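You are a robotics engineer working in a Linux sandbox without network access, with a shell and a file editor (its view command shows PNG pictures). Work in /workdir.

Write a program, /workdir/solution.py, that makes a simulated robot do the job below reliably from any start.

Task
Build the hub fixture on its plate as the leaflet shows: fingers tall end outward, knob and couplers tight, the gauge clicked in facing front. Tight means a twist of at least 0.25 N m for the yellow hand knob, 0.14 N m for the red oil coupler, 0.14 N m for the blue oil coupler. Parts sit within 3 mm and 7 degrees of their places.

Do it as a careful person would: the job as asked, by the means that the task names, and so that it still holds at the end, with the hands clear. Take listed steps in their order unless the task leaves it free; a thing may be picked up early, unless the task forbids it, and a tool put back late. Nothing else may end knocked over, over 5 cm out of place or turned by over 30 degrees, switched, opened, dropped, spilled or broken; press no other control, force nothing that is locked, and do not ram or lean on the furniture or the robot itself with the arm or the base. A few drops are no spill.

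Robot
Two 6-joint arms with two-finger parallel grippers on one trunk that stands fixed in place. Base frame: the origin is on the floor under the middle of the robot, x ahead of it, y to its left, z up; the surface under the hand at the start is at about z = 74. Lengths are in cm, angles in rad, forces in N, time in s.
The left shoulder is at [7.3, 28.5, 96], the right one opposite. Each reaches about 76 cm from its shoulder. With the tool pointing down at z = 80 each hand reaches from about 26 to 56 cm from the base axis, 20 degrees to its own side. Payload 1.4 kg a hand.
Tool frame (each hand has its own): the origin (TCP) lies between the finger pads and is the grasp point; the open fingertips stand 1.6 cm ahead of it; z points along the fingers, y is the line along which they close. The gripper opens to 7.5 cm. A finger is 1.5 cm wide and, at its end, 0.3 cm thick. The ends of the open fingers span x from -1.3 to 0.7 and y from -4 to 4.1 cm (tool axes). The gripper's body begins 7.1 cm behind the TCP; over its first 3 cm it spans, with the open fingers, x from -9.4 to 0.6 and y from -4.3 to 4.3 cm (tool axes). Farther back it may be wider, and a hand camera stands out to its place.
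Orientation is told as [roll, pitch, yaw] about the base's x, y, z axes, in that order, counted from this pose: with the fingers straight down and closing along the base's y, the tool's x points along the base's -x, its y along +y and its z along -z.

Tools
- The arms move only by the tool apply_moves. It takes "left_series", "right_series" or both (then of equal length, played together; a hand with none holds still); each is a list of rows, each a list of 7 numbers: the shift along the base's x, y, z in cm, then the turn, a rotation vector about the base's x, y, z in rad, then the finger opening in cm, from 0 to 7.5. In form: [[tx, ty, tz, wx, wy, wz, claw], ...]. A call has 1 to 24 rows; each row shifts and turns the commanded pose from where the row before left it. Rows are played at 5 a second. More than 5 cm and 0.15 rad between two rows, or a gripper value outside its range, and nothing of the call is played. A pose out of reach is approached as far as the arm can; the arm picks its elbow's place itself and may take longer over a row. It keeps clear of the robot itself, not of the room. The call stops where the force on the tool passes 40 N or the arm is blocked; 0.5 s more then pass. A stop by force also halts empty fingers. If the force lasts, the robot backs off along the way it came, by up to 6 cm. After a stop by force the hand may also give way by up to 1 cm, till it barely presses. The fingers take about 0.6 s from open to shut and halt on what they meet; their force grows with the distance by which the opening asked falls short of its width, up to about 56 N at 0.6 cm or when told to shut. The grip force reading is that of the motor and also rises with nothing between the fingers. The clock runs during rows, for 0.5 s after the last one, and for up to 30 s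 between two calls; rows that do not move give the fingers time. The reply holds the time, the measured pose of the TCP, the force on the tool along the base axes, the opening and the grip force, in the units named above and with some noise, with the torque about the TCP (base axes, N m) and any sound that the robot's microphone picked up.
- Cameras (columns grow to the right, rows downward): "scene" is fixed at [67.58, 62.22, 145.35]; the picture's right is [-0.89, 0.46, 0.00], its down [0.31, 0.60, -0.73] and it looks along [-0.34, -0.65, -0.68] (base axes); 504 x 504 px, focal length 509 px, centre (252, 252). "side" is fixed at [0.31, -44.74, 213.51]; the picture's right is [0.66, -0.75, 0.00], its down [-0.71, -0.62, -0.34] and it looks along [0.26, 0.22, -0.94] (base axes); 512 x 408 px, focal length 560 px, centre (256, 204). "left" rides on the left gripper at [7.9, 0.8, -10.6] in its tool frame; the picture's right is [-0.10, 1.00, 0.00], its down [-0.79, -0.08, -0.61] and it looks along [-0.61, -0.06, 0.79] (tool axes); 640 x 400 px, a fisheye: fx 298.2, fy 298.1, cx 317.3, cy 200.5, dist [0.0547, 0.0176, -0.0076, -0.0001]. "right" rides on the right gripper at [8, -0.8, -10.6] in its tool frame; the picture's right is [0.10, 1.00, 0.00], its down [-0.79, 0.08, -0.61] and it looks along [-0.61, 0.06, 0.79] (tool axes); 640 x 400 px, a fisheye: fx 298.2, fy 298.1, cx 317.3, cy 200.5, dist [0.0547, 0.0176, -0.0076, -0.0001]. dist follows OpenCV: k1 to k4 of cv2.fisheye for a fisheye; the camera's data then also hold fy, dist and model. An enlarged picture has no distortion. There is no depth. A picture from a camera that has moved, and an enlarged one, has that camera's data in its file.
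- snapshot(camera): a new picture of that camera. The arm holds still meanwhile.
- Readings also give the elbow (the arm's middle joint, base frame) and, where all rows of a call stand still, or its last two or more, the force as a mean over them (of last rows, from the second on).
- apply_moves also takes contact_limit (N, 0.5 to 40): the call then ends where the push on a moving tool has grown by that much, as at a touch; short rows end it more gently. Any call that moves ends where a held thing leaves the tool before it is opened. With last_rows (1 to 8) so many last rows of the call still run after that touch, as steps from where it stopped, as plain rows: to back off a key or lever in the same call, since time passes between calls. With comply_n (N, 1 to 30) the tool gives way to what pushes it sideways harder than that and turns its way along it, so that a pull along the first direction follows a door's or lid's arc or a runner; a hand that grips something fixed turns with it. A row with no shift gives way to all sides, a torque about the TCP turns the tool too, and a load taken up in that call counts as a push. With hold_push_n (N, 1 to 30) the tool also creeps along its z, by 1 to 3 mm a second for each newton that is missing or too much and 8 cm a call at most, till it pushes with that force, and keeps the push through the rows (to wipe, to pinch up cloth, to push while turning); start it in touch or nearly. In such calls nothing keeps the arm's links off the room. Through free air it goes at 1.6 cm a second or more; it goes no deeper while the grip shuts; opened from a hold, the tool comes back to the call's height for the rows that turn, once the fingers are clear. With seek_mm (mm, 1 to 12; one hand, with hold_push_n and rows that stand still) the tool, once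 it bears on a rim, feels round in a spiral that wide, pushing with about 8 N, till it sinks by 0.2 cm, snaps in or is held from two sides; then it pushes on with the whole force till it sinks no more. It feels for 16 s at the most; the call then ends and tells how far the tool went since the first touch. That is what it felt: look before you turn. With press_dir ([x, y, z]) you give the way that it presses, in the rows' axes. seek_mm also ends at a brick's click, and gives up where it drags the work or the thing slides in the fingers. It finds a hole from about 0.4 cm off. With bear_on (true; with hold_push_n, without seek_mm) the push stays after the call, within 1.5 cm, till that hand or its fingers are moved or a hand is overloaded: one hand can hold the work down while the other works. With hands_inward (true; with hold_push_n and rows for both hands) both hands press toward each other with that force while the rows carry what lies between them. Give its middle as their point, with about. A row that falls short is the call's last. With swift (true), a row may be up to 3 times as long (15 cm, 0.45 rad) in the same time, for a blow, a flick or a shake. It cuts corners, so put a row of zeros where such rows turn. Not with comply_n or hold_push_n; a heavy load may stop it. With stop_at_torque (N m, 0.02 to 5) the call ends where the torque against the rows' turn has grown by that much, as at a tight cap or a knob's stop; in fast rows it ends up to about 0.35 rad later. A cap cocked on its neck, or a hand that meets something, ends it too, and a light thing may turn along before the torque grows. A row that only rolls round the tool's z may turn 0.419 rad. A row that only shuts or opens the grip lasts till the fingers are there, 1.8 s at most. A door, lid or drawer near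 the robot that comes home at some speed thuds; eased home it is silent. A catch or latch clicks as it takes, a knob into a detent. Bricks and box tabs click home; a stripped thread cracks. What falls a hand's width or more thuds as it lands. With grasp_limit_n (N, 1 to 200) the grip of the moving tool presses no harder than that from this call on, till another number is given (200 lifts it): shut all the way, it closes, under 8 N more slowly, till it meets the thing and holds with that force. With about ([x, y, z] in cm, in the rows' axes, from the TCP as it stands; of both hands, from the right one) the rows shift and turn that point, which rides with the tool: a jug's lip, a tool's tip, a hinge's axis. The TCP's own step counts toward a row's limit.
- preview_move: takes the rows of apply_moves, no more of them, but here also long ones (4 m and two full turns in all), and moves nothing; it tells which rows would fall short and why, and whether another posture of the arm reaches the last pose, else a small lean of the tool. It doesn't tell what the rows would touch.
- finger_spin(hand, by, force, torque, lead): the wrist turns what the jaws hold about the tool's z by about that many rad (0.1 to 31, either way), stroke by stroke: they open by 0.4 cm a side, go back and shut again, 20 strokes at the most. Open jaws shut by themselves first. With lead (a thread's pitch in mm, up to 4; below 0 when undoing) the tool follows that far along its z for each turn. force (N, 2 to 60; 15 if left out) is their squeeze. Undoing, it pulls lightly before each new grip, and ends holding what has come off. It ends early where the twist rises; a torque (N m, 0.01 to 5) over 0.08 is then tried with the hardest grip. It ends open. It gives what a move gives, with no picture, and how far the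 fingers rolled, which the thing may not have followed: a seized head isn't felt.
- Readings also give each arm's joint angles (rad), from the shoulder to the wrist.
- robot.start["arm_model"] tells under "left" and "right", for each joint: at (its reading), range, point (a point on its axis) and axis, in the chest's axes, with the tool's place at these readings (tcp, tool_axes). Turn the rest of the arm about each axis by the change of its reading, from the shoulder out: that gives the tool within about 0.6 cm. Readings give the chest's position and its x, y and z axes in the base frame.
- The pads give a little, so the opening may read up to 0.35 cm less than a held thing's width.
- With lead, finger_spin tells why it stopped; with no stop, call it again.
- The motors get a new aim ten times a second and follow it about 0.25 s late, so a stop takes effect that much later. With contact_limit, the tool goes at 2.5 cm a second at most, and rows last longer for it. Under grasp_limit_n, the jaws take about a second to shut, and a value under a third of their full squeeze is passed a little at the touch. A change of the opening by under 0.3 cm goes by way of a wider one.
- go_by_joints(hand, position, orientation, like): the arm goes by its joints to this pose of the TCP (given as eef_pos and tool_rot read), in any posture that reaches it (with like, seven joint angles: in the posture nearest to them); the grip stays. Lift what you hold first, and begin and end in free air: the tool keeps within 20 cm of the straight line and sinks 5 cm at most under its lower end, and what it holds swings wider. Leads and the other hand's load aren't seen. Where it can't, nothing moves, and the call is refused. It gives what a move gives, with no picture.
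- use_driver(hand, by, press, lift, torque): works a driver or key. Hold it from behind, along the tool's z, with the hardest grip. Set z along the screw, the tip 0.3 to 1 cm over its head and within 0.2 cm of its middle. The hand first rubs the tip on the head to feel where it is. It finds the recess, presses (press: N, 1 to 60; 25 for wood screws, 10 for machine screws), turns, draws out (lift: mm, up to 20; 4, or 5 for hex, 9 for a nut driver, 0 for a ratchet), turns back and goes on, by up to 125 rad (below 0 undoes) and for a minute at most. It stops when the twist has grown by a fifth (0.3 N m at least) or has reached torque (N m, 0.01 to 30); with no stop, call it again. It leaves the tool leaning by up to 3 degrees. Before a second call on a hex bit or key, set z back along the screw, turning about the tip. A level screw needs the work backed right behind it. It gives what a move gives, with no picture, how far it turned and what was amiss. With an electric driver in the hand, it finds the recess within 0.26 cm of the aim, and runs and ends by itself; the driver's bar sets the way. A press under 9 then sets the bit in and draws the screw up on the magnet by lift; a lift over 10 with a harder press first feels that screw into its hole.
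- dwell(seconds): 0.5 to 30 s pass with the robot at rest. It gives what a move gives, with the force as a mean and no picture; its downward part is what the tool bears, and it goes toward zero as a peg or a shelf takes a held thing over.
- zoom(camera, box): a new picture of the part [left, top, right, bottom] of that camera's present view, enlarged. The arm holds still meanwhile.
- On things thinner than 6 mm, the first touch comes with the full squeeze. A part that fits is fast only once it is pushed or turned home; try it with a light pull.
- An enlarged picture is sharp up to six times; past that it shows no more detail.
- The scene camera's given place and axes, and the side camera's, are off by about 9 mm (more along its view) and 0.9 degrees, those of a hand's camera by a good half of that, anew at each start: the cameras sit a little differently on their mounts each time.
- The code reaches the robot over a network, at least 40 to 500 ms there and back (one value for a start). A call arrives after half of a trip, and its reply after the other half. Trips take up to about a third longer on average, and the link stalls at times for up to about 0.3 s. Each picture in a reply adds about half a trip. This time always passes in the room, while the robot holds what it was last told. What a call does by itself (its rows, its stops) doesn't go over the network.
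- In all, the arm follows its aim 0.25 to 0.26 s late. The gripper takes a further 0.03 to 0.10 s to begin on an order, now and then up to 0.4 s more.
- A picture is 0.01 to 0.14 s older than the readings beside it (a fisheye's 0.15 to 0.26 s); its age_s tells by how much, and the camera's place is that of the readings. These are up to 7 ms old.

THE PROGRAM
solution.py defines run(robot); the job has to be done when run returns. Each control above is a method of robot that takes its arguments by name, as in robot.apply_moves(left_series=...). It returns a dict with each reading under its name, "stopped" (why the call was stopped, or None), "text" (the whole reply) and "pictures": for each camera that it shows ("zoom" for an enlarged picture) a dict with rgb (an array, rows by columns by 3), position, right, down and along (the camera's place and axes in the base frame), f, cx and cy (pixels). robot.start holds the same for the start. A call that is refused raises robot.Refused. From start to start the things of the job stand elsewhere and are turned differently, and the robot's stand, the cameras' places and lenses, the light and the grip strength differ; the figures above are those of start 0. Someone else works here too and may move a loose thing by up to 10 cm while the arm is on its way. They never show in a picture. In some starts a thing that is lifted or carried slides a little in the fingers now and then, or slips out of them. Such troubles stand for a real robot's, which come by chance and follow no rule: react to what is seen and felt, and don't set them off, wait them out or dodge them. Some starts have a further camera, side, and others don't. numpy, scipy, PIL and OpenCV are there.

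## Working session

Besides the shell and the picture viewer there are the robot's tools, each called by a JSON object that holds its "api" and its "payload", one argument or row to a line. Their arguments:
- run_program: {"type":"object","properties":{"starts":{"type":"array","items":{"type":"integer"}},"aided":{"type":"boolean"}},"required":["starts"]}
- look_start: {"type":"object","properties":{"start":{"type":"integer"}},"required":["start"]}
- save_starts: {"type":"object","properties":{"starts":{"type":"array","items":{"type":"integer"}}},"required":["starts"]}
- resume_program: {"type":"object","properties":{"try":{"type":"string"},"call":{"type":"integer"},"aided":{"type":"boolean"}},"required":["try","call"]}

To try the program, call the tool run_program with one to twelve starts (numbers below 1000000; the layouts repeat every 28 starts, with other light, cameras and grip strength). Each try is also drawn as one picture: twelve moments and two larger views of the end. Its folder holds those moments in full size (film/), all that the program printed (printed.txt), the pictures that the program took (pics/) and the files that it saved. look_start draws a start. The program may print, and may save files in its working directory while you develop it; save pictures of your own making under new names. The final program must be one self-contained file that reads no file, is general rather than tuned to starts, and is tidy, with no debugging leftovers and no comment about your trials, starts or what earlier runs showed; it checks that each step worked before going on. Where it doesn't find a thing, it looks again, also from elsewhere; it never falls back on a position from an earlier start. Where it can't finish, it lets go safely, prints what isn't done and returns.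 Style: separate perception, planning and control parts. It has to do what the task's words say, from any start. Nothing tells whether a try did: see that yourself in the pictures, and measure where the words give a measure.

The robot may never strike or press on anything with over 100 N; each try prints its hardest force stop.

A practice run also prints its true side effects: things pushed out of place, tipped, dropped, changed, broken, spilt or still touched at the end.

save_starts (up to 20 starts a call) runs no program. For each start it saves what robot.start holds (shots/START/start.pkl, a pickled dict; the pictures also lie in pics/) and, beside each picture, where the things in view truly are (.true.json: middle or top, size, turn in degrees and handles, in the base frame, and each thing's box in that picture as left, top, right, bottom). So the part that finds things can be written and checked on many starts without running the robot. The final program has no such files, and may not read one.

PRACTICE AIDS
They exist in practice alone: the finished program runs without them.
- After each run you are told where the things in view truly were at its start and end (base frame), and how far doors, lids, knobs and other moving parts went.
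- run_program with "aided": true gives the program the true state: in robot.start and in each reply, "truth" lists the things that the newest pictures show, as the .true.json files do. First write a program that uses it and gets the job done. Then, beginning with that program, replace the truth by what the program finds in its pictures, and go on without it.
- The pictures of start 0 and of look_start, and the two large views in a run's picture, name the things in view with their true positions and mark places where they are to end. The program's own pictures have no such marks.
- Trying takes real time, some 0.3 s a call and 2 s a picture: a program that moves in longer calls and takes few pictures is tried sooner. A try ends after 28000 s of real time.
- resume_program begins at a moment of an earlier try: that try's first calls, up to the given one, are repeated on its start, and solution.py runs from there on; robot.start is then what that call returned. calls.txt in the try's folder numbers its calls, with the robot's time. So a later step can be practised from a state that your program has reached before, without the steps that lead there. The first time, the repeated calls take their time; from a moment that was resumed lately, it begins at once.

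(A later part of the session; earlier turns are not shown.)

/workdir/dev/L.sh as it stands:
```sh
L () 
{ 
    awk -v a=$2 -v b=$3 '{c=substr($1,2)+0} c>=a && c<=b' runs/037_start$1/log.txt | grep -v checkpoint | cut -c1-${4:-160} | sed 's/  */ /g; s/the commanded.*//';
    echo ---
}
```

```bash
cd /workdir; sed -i 's/037/${R:-041}/g' dev/L.sh; cat dev/L.sh; python dev/sum.py 041 | cut -c1-1500
```

```text
L () 
{ 
    awk -v a=$2 -v b=$3 '{c=substr($1,2)+0} c>=a && c<=b' runs/${R:-041}_start$1/log.txt | grep -v checkpoint | cut -c1-${4:-160} | sed 's/  */ /g; s/the commanded.*//';
    echo ---
}
041_start33  |83 dowR24:dsv |100 dowL16:ds*2dv |122 bodL32: <131  9 : held thing left tool> |137 bodL32:ddv |156 finR0>: |171 finL35h:dvvv |192 finR35h:dv |211 finR0>: |226 finL35h:dsv |244 finR0>: |259 finL20:ds*4dd <295 does not go in> |306 finL20h:ddd <337 does not go in> |348 finL20:ds*4dv |378 finR0>: |393 finR32:dsv |412 finR8>: |427 finL24:dsdv |449 finR24>: |465 finR24:ds*12 <510 does not go in> |521 finR16h:ds*2v |540 finR24h>: <544 fingers do not get round fin> |545 finR16hh>: <551 fingers do not get round fin> |552 finR35X>: |566 finR24:ds*12 <614 does not go in> |625 finR24h:dv |641 pinL38: |644 pinL38:ds*8v |683 pinR50>: |702 pinL24:dv |720 sprL32:dv |736 colL32:ddv |756 conL32^:dv |773 knoL32:dscdcTv |899 redR0:dscTv |951 bluR16:dcTv |1001 gauR29:ds*2 (snap)v
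041_start49  |79 dowL38^:ds*10v |125 dowR55>: <128 dowel is not where it was> |132 dowR55>: <135 dowel is not where it was> |139 dowR55>: <145 fingers do not get round dow> |146 dowR55>: <148 dowel is not where it was> |152 dowR55>: <156 fingers do not get round dow> |157 dowR55>: <159 dowel is not where it was> |169 dowR55>: <171 dowel is not where it was> |175 dowR55>: |191 dowL24:dv |208 bodL35:ds*3v |230 finL35hh:dvv |248 finR32>: |265 finL31^~12:ds*4v |292 finR16>: |307 finL35h:dv |324 finR24>: |340 finL12^~6:dsv |361 finR8>: |377 finL31^~12:dsv |398 finR0>: |414 finL24:dv |432 finR32>: |450 finR35: |453 finR35h:ds*2v |472 finR42hh: |475 finR32>: |491 finL24:dv |510 pinL42:ds*5v |540 pinL24:dv <++556 no way is found to bring a s>
041_start50  |80 dowR0:dv |98 dowR16:dv |114 bodR0:ddv |132 finR0:dv |148 finR0:dv |164 finR0:dsv |181 finR0:dv |197 finR8:dv |214 finR0h:dv |232 finR24>: |248 finR24:dv |265 finR24>: |279 finR24:dv |297 pinR16:dv |313 pinR8: <316 right arm does not get where> |317 pinR0hh: <321 fingers do not get round pin> |322 pinR8: <325 right arm does not get where> |326 pinR0hh:dv |343 sprR0:dv |359 colR0:ddsdv |379 conR16^:dv |396 knoL0>: |411 knoR0:dcTv |500 redR0:dcTv |549 bluR0:dcTv |601 gauR0:d (snap)v
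041_start57  |80 dowR0:dv |96 dowR8:dv |112 bodR24:ddv |130 finR0:dv |146 finR0:dv |162 finR0:dv |178 finR0:dv |194 finR16:dv |211 finR0:dv |229 finR46>: |232 finR34>: |247 finR24:dsdv |265 finR29>: |267 finR32h>: |269 finR29h>: <273 fingers do not get round fin> |274 finR24hh>: <280 fingers do not get round fin> |281 finR8X>: |296 finR24: |298 finR16h:dv |314 pinR16:dv |330 pinR16:dv |346 sprR8:dv |363 colR24:ddv |381 conR0^:dv |398 knoL0>: |413 knoR0:dcTv |501 redR0:dcTv |551 bluR0:dcTv |601 gauR0:d (snap)v
041_start60  |80 dowR29:dsv |97 dowL0:dsv |115 bodL29:ds*2v |135 finR0>: <144  15 : held thing left tool> |152 finR16>: |166 finL32h:dvv |185 finR38>: |200 finL25^~6:dsv |219 finR8>: |234 finL32h:dvvv |257 finR42>: |275 finL10:dv |295 finR0>: |310 finR28:dv |326 finR46>: |341 finL24:ds*2v |363 finR38>: |378 finR24:dv |396 finR2hh~112_>: |410 finR49hh~7_>: |424 finR29:dsv |444 pinL32:ds*2v |464 pinL16:dv |480 sprL29:dsdv |498 colL29:ddv |516 conL29^:dsv |533 knoL29:dcTv |653 redR8:dcTv |704 bluR16:dscTv |755 gauR32:d (snap)v
041_start62  |83 dowR16: |85 dowR0:dv <101 no way is found to bring a d> |105 dowR38: <109 fingers do not get round dow> |110 dowR28: <114 fingers do not get round dow> |115 dowR28: <119 fingers do not get round dow> |120 dowR34: <124 fingers do not get round dow> |125 dowR28: <129 fingers do not get round dow> |130 dowR34: <134 fingers do not get round dow> |135 dowR28: <139 fingers do not get round dow> |140 dowR28hhh: <144 fingers do not get round dow> |145 dowR34: <149 fingers do not get round dow> |150 dowR28: <154 fingers do not get round dow> |155 dowR38hhh: <159 fingers do not get round dow> |160 dowR28hhh: <164 fingers do not get round dow> |165 dowR34: <169 fingers do not get round dow> |170 dowR28: <174 fingers do not get round dow> |175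 dowR38hhh: <179 fingers do not get round dow> |180 dowR34: <184 fingers do not get round dow> |185 dowR28: <189 fingers do not get round dow> |190 dowR28hhh: <194 fingers do not get round dow> |195 dowR38hhh: <199 fingers do not get round dow>
041_start63  |76 dowR29:dv |92 dowL32:dsv |110 bodL24:ds*2v |130 finR24:dvv |151 finR24:ds*4dvv |181 finR24: <183 is not where it was> |187 finR24:dvv |206 finR24:dvv |225 finR10:dv |241 finR8:dsv |260 finR24>: |277 finR24:dv |295 finR24>: |310 finL24:ds*2dv |332 pinL29:dsv |349 pinL16:dv |365 sprR10:dsv |384 colL24:ddv |403 conL24^:dv |419 knoL24:dcTv |505 redR0:dcTv |555 bluR0:dscTv |605 gauR16:d (snap)v
041_start65  |78 dowR24:dv |96 dowR38:ds*2v |115 bodL35>: |130 bodR35:ds*5dv |162 finR32h:dsdv |182 finR32h:ds*2vv |205 finR30^~6:ds*4dv |235 finR20^~12:ds*4v |259 finR35>: |273 finR20:dsdv |292 finR50>: |307 finL35:ds*2v |330 finR32h>: |346 finR24:dv |364 finR32h>: |378 finR24:ds*12 <424 does not go in> |436 finR16h:dsdv |454 pinL55hh: <460 fingers do not get round pin> |461 pinL50^:ds*12 <507 pin does not go in> |518 pinL55hh:dsv |535 pinR24:dsv |553 sprR29:dsv |571 colL24>: |586 colR29:ddsv |607 conR29^:dsv |625 knoL0>: |640 knoR29:dscdscTv |767 redR8:dcTv |818 bluR29:dcTv |867 gauR32:dsd (snap)v
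041_start69  |82 dowR42: <84 dowel is not where it was> |89 dowR42: <92 dowel is not where it was> |97 dowR42: <104 fingers do not get round dow> |105 dowR42:ds*4v |128 dowL16:dv |145 bodL35: <147 body is not where it was> |151 bodL35:ddv |169 finR16>: |185 finL35h^~3:dsdvv |207 finR0>: |222 finL31^~12:dv |243 finR0>: <250 fingers do not get round fin> |251 finR24>: |265 finL35h^~3:dvv |284 finR16>: |299 finL21^~6:ds*12 <346 does not go in> |359 finL9^~9:ds*12 <406 does not go in> |418 finL9h^~9:dsv |436 finR55: |439 finR16>: |453 finL31^~12:dsv |474 finR42>: |490 finL24:ds*6dv |526 finR29>: |542 finR35: |545 finR35h:dv |562 finR35>: |576 finL24:ds*4v |604 pinL42:ds*5v <++634 no way is found to bring a p>
041_start72  |81 dowR0:dv |97 dowR29:dv |114 bodR35:ddv |132 finR8:dv |148 finR8:dsv |166 finR0:dv |183 finR0:dv |199 finR24:dv |217 finR29>: |231 finR10:dv |249 finR35>: |266 finR24:dv |285 finR8h>: |300 finR24:dv |317 pinR16:dv |334 pinR13hhh~111_>: |349 pinR53~3_>: |363 pinR16:dv |379 sprR16:dv |395 colR0:ddsv |414 conR0^:dv |430 knoR29: |432 knoL27~43_>: |435 knoR29: |438 knoL27~43_>: |441 knoR29: |444 knoL27~43_>: |447 knoR29: |450 knoL27~43_>: |453 knoR29: |456 knoL27~43_>: |459 knoR29: |462 knoL27~43_>: |465 knoR29: |468 knoL27~43_>: |471 knoR29: |474 knoL27~43_>: |477 knoR29: |480 knoL27~43_>:
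041_start75  |76 dowR35:dsv |93 dowL32:dv |110 bodL42:ds*2v |130 finR40hh^~12:dsv |151 finR40hh^~15:dv |170 finR38h^~15:ds*2v |191 finR50>: |206 finL29^~9:ds*5v |241 finR0>: |257 finR28^~3:dv |273 finR42>: |288 finL29:dsdv |307 finR8>: |323 finR24:dsdv |342 finR55>: |358 finR29:ds*6v |392 pinL46: <400 pin cannot be put there as i> |411 pinL46:dv |427 pinL35hh:dsv |444 sprL55: <446 spring is not where it was> |450 sprL55: <455 fingers do not get round spr> |456 sprL55:dv |475 colR35:dsddds*7dds*2v |525 conR35^:dv |541 knoL42:dcTv |761 redR16:dcTv |812 bluR29:dcTv |866 gauR38:d <882  2 : arm was blocked> |893 gauR38:d <908  2 : arm was blocked> |919 gauR38:d <934  3 : arm was blocked> |945 gauR61:d (snap)v
041_start81  |81 dowR24:dv |97 dowR24:dv |113 bodL35: <121 body is not between pads> |122 bodL38: <125 body is not where it was> |129 bodL38:ddsv |148 finR32h:dv |165 finR32h:dv |182 finR25^~6:dsdv |200 finR38>: <208  8 : held thing left tool> |216 finR32>: |231 finL35:ds*2dv |252 finR24h>: |268 finR10:dv |284 finR35>: |300 finL24:dsdv |320 finR35>: |335 finR24:dsdv |354 finR2hh~112_>: |369 finR49hh~7_>: |383 finR24:ds*3v |406 pinR8>: |420 pinL42:ds*3v |443 pinR13hhh~111_>: |458 pinR4~66_>: |472 pinR4~66_>: |486 pinR4~66_>: |500 pinR4~66_>: |514 pinR4~66_>: |528 pinR4~66_>: |542 pinR4~66_>: |557 pinR4~66_>: |571 pinR4~66_>: |587 pinR4~66_>: <593  5 : held thing left tool> |601 pinR53~3_>: |616 pinR16:dv |632 sprR29:dv |648 colL35:ds*4v |673 conR29^:dv |690 knoL35:dscdcTv |825 redR0:dscTv |876 bluR16:dcTv |927 gauR24:ds*2d (snap)v
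```

```bash
cd /workdir; source dev/L.sh; L 72 428 445 200; cat dev/at.py; python dev/at.py 3 420 041/72:431,434,437,440
```

```text
[430] base 0.68 1583 [-0.001 0.09 -0.033 -0.004 0.003 0.001]
[430] seated cone 0.92 141 [-0.017 0.031 0.019 -0.004 -0.01 0. ]
[430] == plan knob 0.84 right 5.93 tilt 29.00 0 up 0.00 roll 0.00 direct [35.264 18.692 74.022] 0.02
[432] other 0.49346417 0.6028957 89.97
[432] refind knob 0.6028957 [-1.546 -0.496 1.961 -0.094 1.568 0.094]
[432] == plan knob 1.75 left 5.93 tilt 26.77 0.00 up 0.00 roll 43.20 relay [34.767 17.147 75.983] 89.97
[435] other 0.40489924 0.929549 0.02
[435] refind knob 0.929549 [ 2.016 0.217 1.036 0.698 -1.455 -0.698]
[435] == plan knob 1.06 right 5.93 tilt 29.00 0 up 0.00 roll 0.00 direct [35.075 18.16 73.968] 0.02
[438] other 0.4796111 0.61764705 89.98
[438] refind knob 0.61764705 [-0.546 -1.132 2.015 -0.729 1.445 0.729]
[438] == plan knob 1.76 left 5.93 tilt 26.78 0.00 up 0.00 roll 43.20 relay [34.735 16.95 75.983] 89.98
[441] other 0.3969608 0.9303151 0.01
[441] refind knob 0.9303151 [ 2.011 0.202 1.226 0.731 -1.444 -0.731]
[441] == plan knob 1.04 right 5.93 tilt 29.00 0 up 0.00 roll 0.00 direct [35.1 18.139 73.972] 0.01
[444] other 0.49322873 0.6302325 89.97
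[444] refind knob 0.6302325 [-0.761 -1.147 2.011 -0.655 1.469 0.655]
[444] == plan knob 1.74 left 5.93 tilt 26.77 0.00 up 0.00 roll 43.20 relay [34.547 16.878 75.984] 89.97
---
# at.py cols size run:call[:tag] ... : tile the annotated pictures taken at these calls
import sys,glob,cv2,pickle,numpy as np
cols,size=int(sys.argv[1]),int(sys.argv[2]);ims=[];run=None
for a in sys.argv[3:]:
    p=a.split(':')
    if p[0]:
        run=glob.glob('/workdir/runs/'+p[0].replace('/','_start')+'*')[0]
        idx=[(pickle.load(open(f[:f.rindex('/')+4]+'.pkl','rb'))['call'],f) for f in sorted(glob.glob(run+'/n/*.jpg'))]
    for c in p[1].split(','):
        lo,hi=(c.split('-')*2)[:2]
        ims+=[cv2.imread(f) for k,f in idx if int(lo)<=k<=int(hi) and (len(p)<3 or p[2] in f.split('/')[-1])]
ims=[cv2.resize(a,None,fx=size/max(a.shape[:2]),fy=size/max(a.shape[:2]),interpolation=cv2.INTER_AREA) for a in ims[:30]]
h=max(a.shape[0] for a in ims);w=max(a.shape[1] for a in ims);ims=[cv2.copyMakeBorder(a,0,h-a.shape[0],0,w-a.shape[1],0) for a in ims]
while len(ims)%cols: ims.append(np.zeros_like(ims[0]))
cv2.imwrite('/workdir/w/a.png',np.vstack([np.hstack(ims[k:k+cols]) for k in range(0,len(ims),cols)]))Traceback (most recent call last):
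  File "/workdir/dev/at.py", line 13, in <module>
    h=max(a.shape[0] for a in ims);w=max(a.shape[1] for a in ims);ims=[cv2.copyMakeBorder(a,0,h-a.shape[0],0,w-a.shape[1],0) for a in ims]
ValueError: max() iterable argument is empty
```

```bash
cd /workdir; cat src/f_finding.py
```

```text
# =============================================================================
# Perception: finding the plate and the parts
# =============================================================================

def table_hues(view, earlier):
    """The table's colour in this camera, if the picture shows enough of it."""
    hues = view.hues[:, ::3, ::3]
    teal = (hues[0] > 0.18) & (np.abs(hues[1]) < 0.3) & (hues[2] > 3.8)
    return np.median(hues[:, teal], axis=1) if teal.mean() > 0.2 else earlier


def find_plate(view):
    """Fit the plate where a grey patch of its size lies amid the table's colour; gives the best fit."""
    step, best = 0.5, Fit(None)
    grid = np.stack(np.meshgrid(np.arange(10, 90, step), np.arange(-60, 50, step), indexing="ij"), axis=-1)
    pixels = view.project(np.dstack([grid, np.full(grid.shape[:2], TABLE_Z + PLATE_THICKNESS)]))
    paint = np.where(view.cover([], 3), 0, view.paint("steel") - view.paint("table"))
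    plan = view.sample(paint.astype(np.float32), pixels) * view.inside(pixels)
    inner, outer = (cv2.boxFilter(plan, -1, (round(width / step), round(depth / step)), normalize=False)
                    for depth, width in ((17, 26), (24, 33)))
    scores = 2 * inner - outer
    middle = grid[np.unravel_index(scores.argmax(), scores.shape)]
    for yaw in (0, -0.1, 0.1):
        guess = upright(*middle, TABLE_Z + PLATE_THICKNESS, yaw) @ pose((0, 4, 0))
        fit = fit_shape(view, PLATE, slide_shape(view, PLATE, guess, 2.5)[0], [2, 2, 2, 0.06, 0.06, 0.1],
                        (16, 12, 8, 4, 3))
        best = max(best, fit, key=lambda fit: fit.support)
    return best


def measure_mount(view, tool):
    """Learn from the gripper's fingers in the picture how the camera sits on the hand."""
    view.screens, linkage = [], view.linkage
    fit = fit_shape(view, finger_outline(view.gap), tool, [0.6] * 3 + [0.008] * 3, (40, 24, 16, 8, 4, 3))
    note(view, "mount", [(finger_outline(view.gap), fit.frame)], fit.support)  #D
    if fit.support > 0.6:
        mount = inverse(fit.frame) @ view.frame
        slopes = np.stack([twist_of(mount @ twist(-step) @ inverse(mount)) for step in 1e-4 * np.eye(6)], 1) / 1e-4
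        linkage.mount_seen = twist_of(inverse(linkage.told_mount) @ mount)
        linkage.mount_information = 0.3 * slopes.T @ fit.information @ slopes


def stiffness_in(frame, spreads):
    """A prior for a twist in this frame, from spreads along and about the axes that the frame is given in."""
    axes = np.kron(np.eye(2), frame[:3, :3])
    return axes.T @ np.diag(np.array(spreads) ** -2.0) @ axes


def level_stiffness(frame, shift, height, lean, yaw):
    return stiffness_in(frame, [shift, shift, height, lean, lean, yaw])


def reaches_for(view, point, distance):
    """How far in pixels to look for edges, round by round, when a shape may be off by the distance."""
    return [reach for reach in (48, 24, 12, 6) if reach < distance * view.scale_at(point)] + [4, 3]


def fit_held(view, kind, held, others=()):
    """Fit a part between the pads. It may have slid down or swung about the line along which they close."""
    tool, best, most = view.linkage.tool(view.joints), None, -np.inf
    stiffness = stiffness_in(held, [0.1, 0.06, 0.1, 0.006, 0.025, 0.01])
    stiffness[:3, :3] = level_stiffness(tool @ held, 0.08, 0.12, 1, 1)[:3, :3]
    for swing in (0, -0.15, 0.15, -0.3, 0.3):
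        for slide in (0, 0.2, -0.2, 0.4, -0.4, 0.65, 0.9):
            guess = shifted(tool @ turned(held, about_y(swing), TIP), -slide * UP)
            fit = fit_shape(view, kind.shape, guess, stiffness, others=others)
            worth = fit.support - 0.12 * abs(slide) - 0.15 * bool(swing)
            if worth > most:
                best, most = fit, worth
        if most > 0.6:
            break
    return best


def lookalikes(scene, colour, skip=()):
    """The known things that may show this colour."""
    vivid = colour in ("yellow", "red", "blue", "pink")
    return [(thing.shape, thing.frame) for thing in scene.things(skip) if not vivid or thing is scene.fixed.get("leaflet")
            or thing.kind and colour in (thing.kind.colour, {GAUGE: "yellow", FINGER: "pink"}.get(thing.kind))]


def unexplained(view, scene, colour, skip=()):
    """The paint of a colour, undecided where the hand or a known thing that may have this colour is."""
    margin = round(max(3, 0.35 * view.scale_at(view.on_level(view.centre, TABLE_Z))))
    return np.where(view.cover(lookalikes(scene, colour, skip), margin), np.float32(0.5), view.paint(colour))


Match = collections.namedtuple("Match", "score support kind frame")
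NO_MATCH = Match(0.0, 0.0, None, None)


def by_score(match):
    return match.score


def match_part(view, scene, kind, guesses, radius, paint, skip=()):
    """Fit the best few of the guessed resting poses, and judge them by edges and colour from 0 to 1."""
    others = scene.screens(view, guesses[0][:3, 3], skip, kind.radius + radius)
    slid = sorted((slide_shape(view, kind.shape, guess, radius, others, True, paint, kind.coloured(guess))
                   for guess in guesses), key=lambda entry: -entry[1])
    best, reaches = NO_MATCH, reaches_for(view, guesses[0][:3, 3], 0.45)
    telling = (paint != 0.5).astype(np.float32)
    for guess, _ in slid[:4]:
        spin = 0.001 if kind.period == ROUND and abs(guess[2, 2]) > 0.99 else 0.15
        fit = fit_shape(view, kind.shape, guess, level_stiffness(guess, 0.3, 0.03, 0.003, spin), reaches, others)
        shown = min(1.0, fit.count / (0.3 * len(kind.shape.points)))
        (inside, around), decided = (filling(view, image, kind.coloured(fit.frame))[:, 0] for image in (paint, telling))
        score = shown * (fit.support + inside - around) / (1 + max(0.2, decided.mean()))
        best = max(best, Match(score, shown * fit.support, kind, fit.frame), key=by_score)
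    return best._replace(frame=turn_by_holes(view, best.frame)) if best.kind is BODY else best


def rematch(view, scene, part):
    """Match a known part near where it was."""
    return match_part(view, scene, part.kind, [part.frame], 1.3, unexplained(view, scene, part.kind.colour, [part]), [part])


def hole_at(view, frame, hole):
    """How much darker a spot of the body's top is than what is round it, and the radius of the dark patch."""
    radii, angles = np.arange(0.025, 0.9, 0.05), np.arange(24) * 15 * DEG
    rings = np.dstack([hole + radii[:, None, None] * np.c_[np.cos(angles), np.sin(angles)], np.full((18, 24), DISC_HEIGHT)])
    points, eye = carry(inverse(view.frame) @ frame, rings), carry(inverse(frame), view.frame[:3, 3])
    pixels = view.pixels(points)
    if (not view.inside(pixels).all() or view.screened(points[-1]).any()
            or BODY.shape.hides(eye, rings[-1] + 0.15 * UP, 0.1).any()):
        return None
    reds = view.sample(view.tone, pixels)[..., 0]
    around, core = np.median(reds[-2:]), np.median(reds[4:8])
    return around - core, 0.4 + 0.05 * (reds[8:15] < (around + core) / 2).mean(axis=1).sum()


def turn_by_holes(view, frame):
    """The body's pockets look alike after each eighth of a turn; its wide dowel holes and its pin holes tell which."""
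    def evidence(candidate):
        holes = zip((1, 1, -1, -1), (hole_at(view, candidate, hole) for hole in DOWEL_HOLES + PIN_HOLES))
        return sum(0.3 + sign * (hole[1] - 0.54) if hole[0] > 0.12 else -0.3 for sign, hole in holes if hole)

    turns = [frame @ upright(0, 0, 0, eighths * 45 * DEG) for eighths in (0, 1, -1, 2)]
    log("holes", [round(float(evidence(each)), 3) for each in turns])  #D
    return max(turns, key=lambda candidate: evidence(candidate) + 0.04 * (candidate is turns[0]))


def rests_at(view, scene, pixel, kind, standing):
    """The resting poses of a kind whose middle shows at the pixel."""
    if standing and kind.name in RACK_SEATS:
        seat = scene.rack_seat(kind.name)
        if np.linalg.norm(view.on_level(pixel, carry(seat, kind.middle)[2]) - carry(seat, kind.middle)) < 2.5:
            return [seat]
    level = scene.level_at(view, pixel)
    return [shifted(rest, (*view.on_level(pixel, level + carry(rest, kind.middle)[2])[:2], level))
            for rest in kind.rests(standing)]


def seeds(view, scene, colour, free, reach):
    """The innermost pixel and the area in cm2 of each patch of a colour in the free part of the picture."""
    paint = (view.paint(colour) > 0.7) & free
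    _, labels, stats, _ = cv2.connectedComponentsWithStats(paint.astype(np.uint8))
    depth = cv2.distanceTransform(np.pad(paint, 1).astype(np.uint8), cv2.DIST_L2, 3)[1:-1, 1:-1]
    for index in np.flatnonzero(stats[1:, cv2.CC_STAT_AREA] >= 12) + 1:
        left, top, width, height, area = stats[index]
        window = np.s_[top:top + height, left:left + width]
        inner = np.where(labels[window] == index, depth[window], 0)
        rows, columns = np.nonzero(inner >= 0.8 * inner.max())
        pixel = np.array([left + columns[len(rows) // 2], top + rows[len(rows) // 2]], float)
        point = view.on_level(pixel, TABLE_Z + 2)
        if (inner.max() > 1.5 and view.inside(pixel, 6) and scene.on_table(point, 0.3)
                and np.linalg.norm(point - view.frame[:3, 3]) < reach):
            yield pixel, area / view.scale_at(point) ** 2


def identify(view, scene, pixel, kinds, skip=()):
    """The kind and the resting pose that explain the patch at this pixel best."""
    paint, best = unexplained(view, scene, kinds[0].colour, skip), NO_MATCH
    for standing, kind in itertools.product((True, False), kinds):
        if standing or best.score < 0.78:
            rests = rests_at(view, scene, pixel, kind, standing)
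            match = match_part(view, scene, kind, rests, 0.6 * kind.radius + 1.0, paint, skip)
            best = max(best, match._replace(score=match.score - 0.05 * (not standing)), key=by_score)
    return best


def strange_patches(view, scene, kinds, reach):
    """Patches within reach of the camera that nothing known explains, each with the kinds that it may be of."""
    for colour in ("yellow", "red", "blue", "mauve", "black", "steel"):
        telltale = "pink" if colour == "mauve" else colour
        if any(kind.colour == colour for kind in kinds):
            free = ~view.cover(lookalikes(scene, telltale), 4)
            for pixel, area in sorted(seeds(view, scene, telltale, free, reach), key=lambda seed: -seed[1]):
                if not view.cover(lookalikes(scene, telltale), 3)[int(pixel[1]), int(pixel[0])]:
                    yield pixel, [kind for kind in kinds if kind.colour == colour
                                  and 0.25 * kind.radius ** 2 < area < 5 * kind.radius * max(kind.radius, kind.height)]


def find_leaflet(views, scene):
    """The leaflet's pose, from where behind the plate no view shows bare table."""
    step = 0.5
    grid = np.stack(np.meshgrid(np.arange(0, 50, step), np.arange(-60, 60, step), indexing="ij"), axis=-1)
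    points = carry(scene.plate, np.dstack([grid, np.full(grid.shape[:2], -PLATE_THICKNESS)]))
    bare = np.zeros(grid.shape[:2], np.float32)
    for view in views:
        pixels = view.project(points)
        near = view.inside(pixels) & (np.linalg.norm(points - view.frame[:3, 3], axis=2) < 60)
        bare += near * view.sample(view.paint("table"), pixels)
        view.forget()
    bare, best = np.minimum(bare / 2, 1), (-np.inf, None)
    rim = np.array([(0, y, -1, 0) for y in range(-20, 21)]
                   + [(x, 20.5 * sign, 0, sign) for x in range(1, 14) for sign in (1, -1)])
    spots = grid[16:60, 60:180].reshape(-1, 2)
    for yaw in np.arange(-24, 25, 2) * DEG:
        inner, outer = ((spots[:, None] + (rim[:, :2] + side * rim[:, 2:]) @ about_z(yaw)[:2, :2].T - grid[0, 0]) / step
                        for side in (-0.8, 0.8))
        scores = (View.sample(bare, outer[..., ::-1]) - View.sample(bare, inner[..., ::-1])).mean(axis=1)
        best = max(best, (scores.max(), upright(*spots[scores.argmax()], -PLATE_THICKNESS, yaw)),
                   key=lambda entry: entry[0])
    log("leaflet", best[0], best[1][:2, 3], yaw_of(best[1]) / DEG)  #D
    return scene.plate @ best[1] if best[0] > 0.4 else None
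```

```bash
cd /workdir; python dev/at.py 3 460 041/72:432,435,438 041/49:128,135,141,148,159,171; cat src/d_edges.py
```

```text
# =============================================================================
# Perception: pictures and the fitting of shapes to their edges
# =============================================================================

class View:
    """One picture with its lens and the camera's pose in the room."""

    def __init__(self, picture, frame=None):
        self.rgb = np.ascontiguousarray(picture["rgb"])
        self.height, self.width = self.rgb.shape[:2]
        self.focal = np.array([picture["f"], picture.get("fy", picture["f"])])
        self.centre = np.array([picture["cx"], picture["cy"]]) - 0.5
        self.distortion = picture.get("dist")
        self.given = pose(picture["position"], Rotation.from_matrix(np.column_stack(
            [picture["right"], picture["down"], picture["along"]])).as_matrix())
        self.frame = self.given if frame is None else frame
        self.linkage, self.joints, self.gap, self.screens, self.table_hues = None, None, OPEN, [], None
        self.forget()

    def forget(self):
        """Drop what can be worked out from the picture again."""
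        self._tone, self._hues, self._grains = None, None, {}

    def shrink(self, share):
        """Make the picture smaller, to this share of its width."""
        size = np.round(np.array([self.width, self.height]) * share).astype(int)
        shares = size / (self.width, self.height)
        self.rgb = cv2.resize(self.rgb, size.tolist(), interpolation=cv2.INTER_AREA)
        self.focal, self.centre = self.focal * shares, (self.centre + 0.5) * shares - 0.5
        self.width, self.height = size.tolist()
        self.forget()

    @property
    def tone(self):
        if self._tone is None:
            self._tone = cv2.GaussianBlur(np.log(self.rgb.astype(np.float32) + 24), (0, 0), 0.8)
        return self._tone

    @property
    def hues(self):
        """Green over red, blue over green, and brightness, each as a logarithm."""
        if self._hues is None:
            red, green, blue = cv2.split(cv2.GaussianBlur(np.log(self.rgb.astype(np.float32) + 4), (0, 0), 0.8))
            self._hues = np.stack([green - red, blue - green, green])
        return self._hues

    def paint(self, colour):
        """How surely each pixel has this colour, judged against the light that the teal table shows."""
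        green, blue, bright = self.hues + (np.float32((0.42, 0.04, 0)) - self.table_hues)[:, None, None]
        margins = {
            "table": lambda: [(0.14 - np.abs(green - 0.42)) / 0.06, (0.1 - np.abs(blue - 0.04)) / 0.04],
            "steel": lambda: [(0.29 - green) / 0.14, (green + 0.04) / 0.04, (blue + 0.02) / 0.04, (bright + 1.2) / 0.3],
            "mauve": lambda: [(0.28 - green) / 0.12, (green + 0.4) / 0.1, (blue - 0.065) / 0.03],
            "pink": lambda: [(-0.02 - green) / 0.04, (green + 0.3) / 0.1, (blue - 0.07) / 0.03],
            "black": lambda: [(0.3 - green) / 0.1, (green + 0.3) / 0.1, (0.1 - blue) / 0.04, (-0.7 - bright) / 0.3],
            "yellow": lambda: [(-0.3 - blue) / 0.15, (green + 0.7) / 0.1],
            "red": lambda: [(-0.4 - green) / 0.2, (blue + 0.3) / 0.1],
            "blue": lambda: [(green - 0.6) / 0.2, (blue - 0.25) / 0.1]}[colour]()
        margin = functools.reduce(np.minimum, margins)
        return np.clip(0.5 + (np.maximum(margin, (-0.9 - bright) / 0.3) if colour == "mauve" else margin), 0, 1)

    def cover(self, things, margin):
        """A mask of the hand and of these shapes in their frames, grown by so many pixels."""
        mask, to_camera = np.zeros((self.height, self.width), np.uint8), inverse(self.frame)
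        for shape, frame in self.screens + [(shape, to_camera @ frame) for shape, frame in things]:
            for solid in shape.solids:
                points = carry(frame, solid.outline)
                points = points[points[:, 2] > 0.15 * np.linalg.norm(points, axis=1)]
                if len(points) > 2:
                    cv2.fillConvexPoly(mask, cv2.convexHull(self.pixels(points).round().astype(np.int32)), 1)
        return cv2.dilate(mask, cv2.getStructuringElement(cv2.MORPH_ELLIPSE, (2 * margin + 1,) * 2)) > 0

    def scale_at(self, point):
        """Pixels per centimetre."""
        return self.focal[0] / np.linalg.norm(point - self.frame[:3, 3])

    def locate(self):
        """Take a hand camera's pose, and the hand's place in its picture, from the arm's calibration."""
        self.frame = self.linkage.camera(self.joints)
        self.screens = [(hand_shape(round(self.gap, 1)), inverse(self.linkage.mount))]

    def _bend(self, angle):
        k, square = self.distortion, angle * angle
        return angle * (1 + square * (k[0] + square * (k[1] + square * (k[2] + square * k[3]))))

    def pixels(self, points):
        """Where points given in the camera's own frame appear."""
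        flat = points[..., :2]
        if self.distortion is None:
            return flat / np.maximum(points[..., 2:], 1e-3) * self.focal + self.centre
        radius = np.maximum(np.linalg.norm(flat, axis=-1, keepdims=True), 1e-9)
        angle = np.minimum(np.arctan2(radius, points[..., 2:]), 1.4)
        return flat / radius * self._bend(angle) * self.focal + self.centre

    def project(self, points):
        return self.pixels(carry(inverse(self.frame), points))

    def rays(self, pixels):
        flat = (np.asarray(pixels, float) - self.centre) / self.focal
        if self.distortion is None:
            local = unit(np.concatenate([flat, np.ones_like(flat[..., :1])], axis=-1))
        else:
            radius = np.maximum(np.linalg.norm(flat, axis=-1, keepdims=True), 1e-9)
            angles = np.linspace(0, 1.4, 300)
            angle = np.interp(radius, self._bend(angles), angles)
            local = np.concatenate([flat / radius * np.sin(angle), np.cos(angle)], axis=-1)
        return local @ self.frame[:3, :3].T

    def on_level(self, pixels, z):
        """The points at height z that the pixels show."""
        rays, eye = self.rays(pixels), self.frame[:3, 3]
        return eye + rays * (z - eye[2]) / np.minimum(rays[..., 2:], -0.02)

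    def inside(self, pixels, border=3):
        within = ((pixels >= border) & (pixels < np.array([self.width, self.height]) - border)).all(axis=-1)
        if self.distortion is not None:
            within &= np.linalg.norm((pixels - self.centre) / self.focal, axis=-1) < 1.15
        return within

    def screened(self, points, others=(), margin=0.12):
        """Which points (camera frame) lie behind the hand or behind the other things."""
        hidden = np.zeros(len(points), bool)
        to_camera = inverse(self.frame)
        for shape, frame in self.screens + [(shape, to_camera @ frame) for shape, frame in others]:
            back = inverse(frame)
            hidden |= shape.hides(back[:3, 3], carry(back, points), margin)
        return hidden

    @staticmethod
    def sample(image, pixels):
        pixels = pixels.astype(np.float32)
        return cv2.remap(image, pixels[..., 0], pixels[..., 1], cv2.INTER_LINEAR,
                         borderMode=cv2.BORDER_REPLICATE)

    def grain(self, shrink):
        """Strength and doubled direction of the edges in the picture made smaller by this factor."""
        if shrink not in self._grains:
            small = cv2.resize(self.tone, None, fx=1 / shrink, fy=1 / shrink, interpolation=cv2.INTER_AREA)
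            small = cv2.GaussianBlur(small, (0, 0), 0.7)
            x, y = (cv2.Sobel(small, cv2.CV_32F, *order, scale=0.125) for order in ((1, 0), (0, 1)))
            self._grains[shrink] = cv2.merge([sum(cv2.split(x * x - y * y)), sum(cv2.split(2 * x * y))])
        return self._grains[shrink]

    def crossings(self, pixels, normals, reach, keep=4):
        """Offsets and strengths of the clearest edges that cross each normal."""
        steps = np.arange(-reach - 2, reach + 3.0)
        sideways = normals[:, ::-1] * (1, -1)
        line = pixels[:, None] + steps[None, :, None] * normals[:, None]
        profile = sum(self.sample(self.tone, line + side * sideways[:, None]) for side in (-2, -1, 0, 1, 2)) / 5
        change = np.linalg.norm(profile[:, 2:] - profile[:, :-2], axis=2)
        before, middle, after = change[:, :-2], change[:, 1:-1], change[:, 2:]
        peak = (middle >= before) & (middle > after) & (middle > 0.035)
        offsets = steps[2:-2] + 0.5 * (before - after) / np.minimum(before + after - 2 * middle, -1e-6)
        strengths = np.where(peak, middle, 0)
        best = np.argsort(-strengths, axis=1)[:, :keep]
        return np.take_along_axis(offsets, best, 1), np.take_along_axis(strengths, best, 1)


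def seen_edges(view, shape, local, others=()):
    """The visible edge points of a shape that has the pose local in the camera's frame."""
    points, tangents, seen = shape.edges(inverse(local)[:3, 3])
    placed = carry(local, points)
    pixels = view.pixels(placed)
    along = view.pixels(carry(local, points + 0.01 * tangents)) - pixels
    seen &= view.inside(pixels) & (placed[:, 2] > 1)
    seen[seen] = ~view.screened(placed[seen], others)
    return points[seen], pixels[seen], unit(along[seen])[:, ::-1] * (1, -1), seen


def edge_slopes(view, local, points, normals):
    """Pixels of the points, and how they move along the normals with a twist of the shape."""
    pixels = view.pixels(carry(local, points))
    placed = carry(local, points)
    slide = np.stack([((view.pixels(placed + 0.01 * axis) - pixels) * normals).sum(axis=1) / 0.01
                      for axis in local[:3, :3].T], axis=1)
    return pixels, np.hstack([slide, np.cross(points, slide)])


class Fit:
    """A fitted pose in the room, the share of edges that bear it out, and its information matrix."""

    def __init__(self, frame, support=0.0, count=0, information=None):
        self.frame, self.support, self.count, self.information = frame, support, count, information


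def fit_shape(view, shape, guess, spread, reaches=(8, 4, 3), others=(), prior=None):
    """Move a shape onto the picture's edges; spread tells how far each twist axis may stray from the prior."""
    local = inverse(view.frame) @ guess
    anchor = inverse(view.frame) @ (guess if prior is None else prior)
    stiffness = np.diag(np.asarray(spread, float) ** -2) if np.ndim(spread) == 1 else spread
    for reach in reaches:
        points, origin, normals, _ = seen_edges(view, shape, local, others)
        if len(points) < 8:
            return Fit(guess)
        offsets, strengths = view.crossings(origin, normals, reach)
        clarity = strengths / (strengths + 0.12)
        for width in (0.6 * reach, 0.45 * reach, 0.3 * reach, 0.3 * reach):
            width = max(width, 0.7)
            pixels, slopes = edge_slopes(view, local, points, normals)
            misses = offsets - ((pixels - origin) * normals).sum(axis=1)[:, None]
            votes = clarity * np.exp(-0.5 * (misses / width) ** 2)
            best = votes.argmax(axis=1)[:, None]
            miss, vote = np.take_along_axis(misses, best, 1)[:, 0], np.take_along_axis(votes, best, 1)[:, 0]
            weights = vote / (2.0 * width) ** 2
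            information = slopes.T @ (slopes * weights[:, None])
            pull = slopes.T @ (weights * miss) - stiffness @ twist_of(inverse(anchor) @ local)
            local = local @ twist(np.linalg.solve(information + stiffness, pull))
    return Fit(view.frame @ local, float(np.mean((np.abs(miss) < 1.2) & (vote > 0))), len(points), information)


def filling(view, paint, corners, shifts=np.zeros((1, 2))):
    """For each shift in pixels, the mean paint inside the corners' outline, and that just around it."""
    hull = cv2.convexHull(view.project(corners).astype(np.float32))[:, 0]
    hull = np.vstack([hull, hull[:1]])
    lengths = np.r_[0, np.cumsum(np.linalg.norm(np.diff(hull, axis=0), axis=1))]
    rim = np.stack([np.interp(np.linspace(0, lengths[-1], 24, endpoint=False), lengths, axis) for axis in hull.T], 1)
    middle = rim.mean(axis=0)
    inner = np.vstack([middle + share * (rim[::step] - middle) for share, step in ((0.8, 1), (0.5, 2), (0.2, 6))])
    outer = rim + unit(rim - middle) * max(2.5, 0.2 * view.scale_at(corners[0]))
    return np.array([view.sample(paint, points + shifts[:, None]).mean(axis=1) for points in (inner, outer)])


def slide_shape(view, shape, guess, radius, others=(), level=True, paint=None, coloured=None):
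    """Shift a shape, level or across the line of sight, by up to radius to where it suits the picture best."""
    points, pixels, normals, _ = seen_edges(view, shape, inverse(view.frame) @ guess, others)
    if len(points) < 8:
        return guess, 0.0
    keep = np.linspace(0, len(points) - 1, min(len(points), 130)).astype(int)
    middle = carry(guess, points.mean(axis=0))
    reach = radius * view.scale_at(middle)
    shrink = int(max(1, round(reach / 14)))
    steps = np.arange(-round(reach / shrink), round(reach / shrink) + 1)
    shifts = np.stack(np.meshgrid(steps, steps), axis=-1).reshape(-1, 2)
    shifts = shifts[np.linalg.norm(shifts, axis=1) <= steps[-1] + 0.5]
    grain = view.sample(view.grain(shrink), (pixels[keep] + 0.5) / shrink - 0.5 + shifts[:, None])
    x, y = normals[keep].T.astype(np.float32)
    across = np.sqrt(np.maximum(grain[..., 0] * (x * x - y * y) + grain[..., 1] * (2 * x * y), 0))
    scores = (across / (across + 0.04)).mean(axis=1)
    if paint is not None:
        scores = scores + (0.6, -0.6) @ filling(view, paint, coloured, shrink * shifts)
    target = view.project(middle) + shrink * shifts[scores.argmax()]
    eye = view.frame[:3, 3]
    moved = view.on_level(target, middle[2]) if level else eye + np.linalg.norm(middle - eye) * view.rays(target)
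    return shifted(guess, moved - middle), float(scores.max())
```

View /workdir/w/a.png

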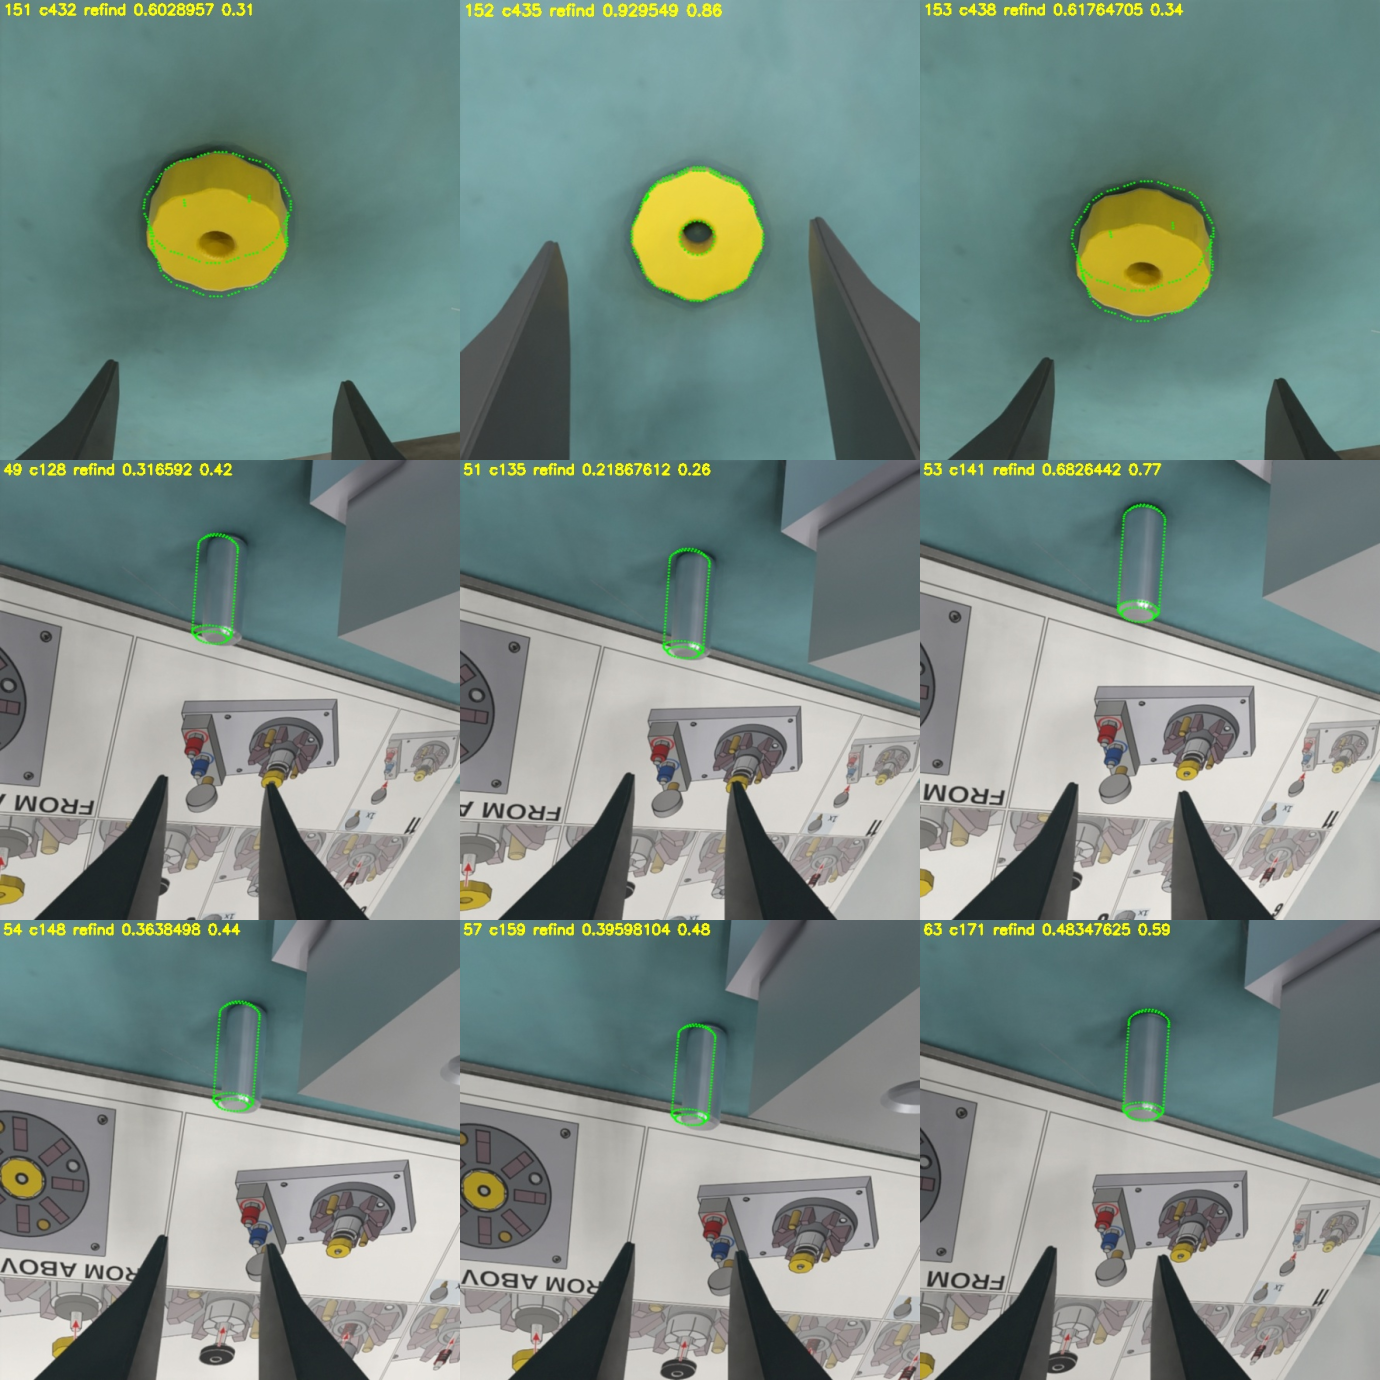

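```bash
cd /workdir; source dev/L.sh; L 49 139 191 200; L 62 98 125 220; L 50 312 330 220
```

```text
[139] missing []
[139] == plan dowel 6.08 right 3.00 tilt 55.00 0 up 0.00 roll 0.00 relay [72.556 -6.425 74. ] 0.02
[141] other 0.6826442 0.6825055 0.01
[141] refind dowel 0.6826442 [ 0.145 -0.292 0.017 -0. 0. -0. ]
[143] at grasp [-0.338 0.063 -0.286] [-0. -0.134 0.201]
[144] at grasp [-0.217 -0.003 -0.123] [-0.139 -0.075 0.174]
[145] at grasp [-0.758 -0.011 -0.07 ] [ 0.55 -1.196 -0.206]
[145] !! the fingers do not get round the dowel
[146] == plan dowel 7.56 right 3.00 tilt 55.00 0 up 0.00 roll 0.00 relay [72.702 -6.717 74.017] 0.01
[148] other 0.3638498 0.35211265 0.01
[148] !! the dowel is not where it was
[152] missing []
[152] == plan dowel 6.55 right 3.00 tilt 55.00 0 up 0.00 roll 0.00 relay [72.628 -6.397 74.001] 0.02
[154] other 0.7556596 0.7600918 0.03
[154] refind dowel 0.7556596 [ 0.086 -0.324 0.025 -0. 0. 0. ]
[156] at grasp [-0.926 0.17 -0.095] [ 0.037 -1.025 0.139]
[156] !! the fingers do not get round the dowel
[157] resume [-0.002 -0.03 0.066 -0.032 0. -0. ]
[157] == plan dowel 7.59 right 3.00 tilt 55.00 0 up 0.00 roll 0.00 relay [72.714 -6.72 74.026] 0.01
[159] other 0.39598104 0.40189126 0.02
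[159] !! the dowel is not where it was
[160] resume [-0.002 -0.039 0.086 -0.037 -0.002 -0.005]
[169] missing []
[169] == plan dowel 5.65 right 3.00 tilt 55.00 0 up 0.00 roll 0.00 relay [72.572 -6.626 74.001] 0.02
[171] other 0.48347625 0.48279893 0.04
[171] !! the dowel is not where it was
[175] missing []
[175] == plan dowel 6.00 right 3.00 tilt 55.00 0 up 0.00 roll 0.00 relay [72.546 -6.436 74. ] 0.02
[177] other 0.6936683 0.6936184 0.02
[177] refind dowel 0.6936683 [ 0.123 -0.304 0.02 0. 0. -0. ]
[179] at grasp [-0.555 -0.02 -0.282] [ 0.108 -0.41 0.09 ]
[180] at grasp [ 0.207 0.132 -0.017] [-0.29 -0.08 -0.015]
[181] at grasp [-0.261 -0.113 0.01 ] [ 0.027 -0.57 0.132]
[182] gripped dowel 1.07 27.30
[184] held 0.82 108 [-0.038 0.014 -0.001] [-0.089 0.092 0.36 ] 1.07
[184] new leave 0.61 False
[187] held 0.83 107 [-0.043 -0.007 -0.005] [-0.076 -0.062 0.31 ] 1.07
[188] set down [ 0.133 0.207 -0.231] [-1.9, -0.6, 1.7]
[191] == plan dowel 1.07 left 3.00 tilt 24.00 0 up 0.00 roll 0.00 direct [38.996 -2.535 74. ] 0.00
---
[101] base 1.00 46 [-0.004 0.059 0.066 -0.001 -0.001 0.001]
[101] seated dowel 0.87 94 [ 0.007 0.006 -0.001 -0.007 0.01 0. ]
[101] !! no way is found to bring a dowel to its place
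[105] missing []
[105] == plan dowel 4.16 right 3.00 tilt 38.00 0 up 0.00 roll 0.00 direct [16.082 0.037 74. ] 0.09
[107] refind dowel 0.8846025 [ 0.077 -0.122 0.001 -0.001 0.001 0. ]
[108] resume [ 0.037 0.002 0.087 -0.108 -0.022 0.033]
[109] resume [ 0.037 0.046 0.085 -0.149 -0.022 0.034]
[109] at grasp [ 0.646 0.089 -3.949] [-0.281 -0.237 -0.075]
[109] !! the fingers do not get round the dowel
[110] == plan dowel 4.80 right 3.00 tilt 28.00 0 up 0.00 roll 0.00 direct [16.159 -0.085 74.001] 0.18
[112] refind dowel 0.89013493 [ 0.203 -0.009 0.005 -0. 0.001 0. ]
[113] resume [ 0.032 0.007 0.066 -0.08 -0.007 0.033]
[114] resume [ 0.033 0.05 0.07 -0.127 -0.007 0.033]
[114] at grasp [ 0.178 0.168 -3.616] [ 0.389 -0.1 -0.052]
[114] !! the fingers do not get round the dowel
[115] == plan dowel 5.94 right 3.00 tilt 28.00 0 up 0.00 roll 0.00 direct [16.362 -0.094 74.005] 0.21
[117] refind dowel 0.91543657 [-0.002 -0.016 0.004 0. 0. 0. ]
[118] resume [ 0.028 -0.01 0.081 -0.094 -0.005 0.033]
[119] resume [ 0.028 0.032 0.085 -0.141 -0.005 0.033]
[119] at grasp [ 0.239 0.197 -3.352] [-0.309 0.581 0.142]
[119] !! the fingers do not get round the dowel
[120] == plan dowel 7.28 right 3.00 tilt 34.00 0 up 0.00 roll 0.00 direct [16.36 -0.11 74.009] 0.24
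[122] refind dowel 0.93116266 [-0.053 -0.001 0.002 -0. 0.001 0. ]
[123] resume [ 0.043 0.012 0.076 -0.1 -0.014 0.04 ]
[124] resume [ 0.044 0.055 0.076 -0.143 -0.014 0.04 ]
[124] at grasp [ 0.41 0.009 -4.137] [ 0.337 -0.187 -0.267]
[124] !! the fingers do not get round the dowel
[125] == plan dowel 8.76 right 3.00 tilt 28.00 0 up 0.00 roll 0.00 direct [16.307 -0.111 74.011] 0.31
---
[313] base 0.64 921 [ 0.005 -0.06 0.1 0.002 -0.008 0.002]
[313] seated pin 0.86 103 [-0.025 -0.01 -0.075 -0.005 0.006 -0. ]
[313] == plan pin 1.57 right 3.19 tilt 8.00 0 up 0.00 roll 0.00 direct [ 20.096 -21.687 73.999] 0.03
[314] resume [ 0.012 0.091 0.137 -0.223 -0.001 -0.025]
[315] resume [ 0.011 0.091 0.129 -0.21 -0.003 -0.024]
[316] resume [ 0.011 0.092 0.129 -0.21 -0.003 -0.024]
[316] !! the right arm does not get where it should
[317] == plan pin 1.86 right 3.19 tilt 0.00 0.60 up 0.00 roll 0.00 direct [ 20.096 -21.687 73.999] 0.03
[319] refind pin 0.87354124 [ 0.073 -0.056 -0.001 0.001 0.001 0. ]
[320] resume [-0.001 0.079 0.077 -0.168 0.005 0.009]
[321] resume [-0.001 0.141 0.102 -0.255 0.005 0.009]
[321] at grasp [-0.292 0.114 -4.584] [-0.076 0.701 0.56 ]
[321] !! the fingers do not get round the pin
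[322] == plan pin 2.48 right 3.19 tilt 8.00 0 up 0.00 roll 0.00 direct [ 20.169 -21.743 73.998] 0.10
[323] resume [-0.074 -0.041 0.184 -0.247 0.086 0.601]
[324] resume [-0.074 -0.041 0.184 -0.247 0.086 0.602]
[325] resume [-0.074 -0.041 0.184 -0.246 0.086 0.602]
[325] !! the right arm does not get where it should
[326] == plan pin 2.78 right 3.19 tilt 0.00 0.60 up 0.00 roll 0.00 direct [ 20.169 -21.743 73.998] 0.10
[328] other 0.7525771 0.75574005 0.00
[328] refind pin 0.7525771 [ 0.018 -0.1 -0.004 -0. -0. -0. ]
[330] at grasp [ 0.009 -0.116 0.218] [-0.203 0.35 -0.051]
---
```

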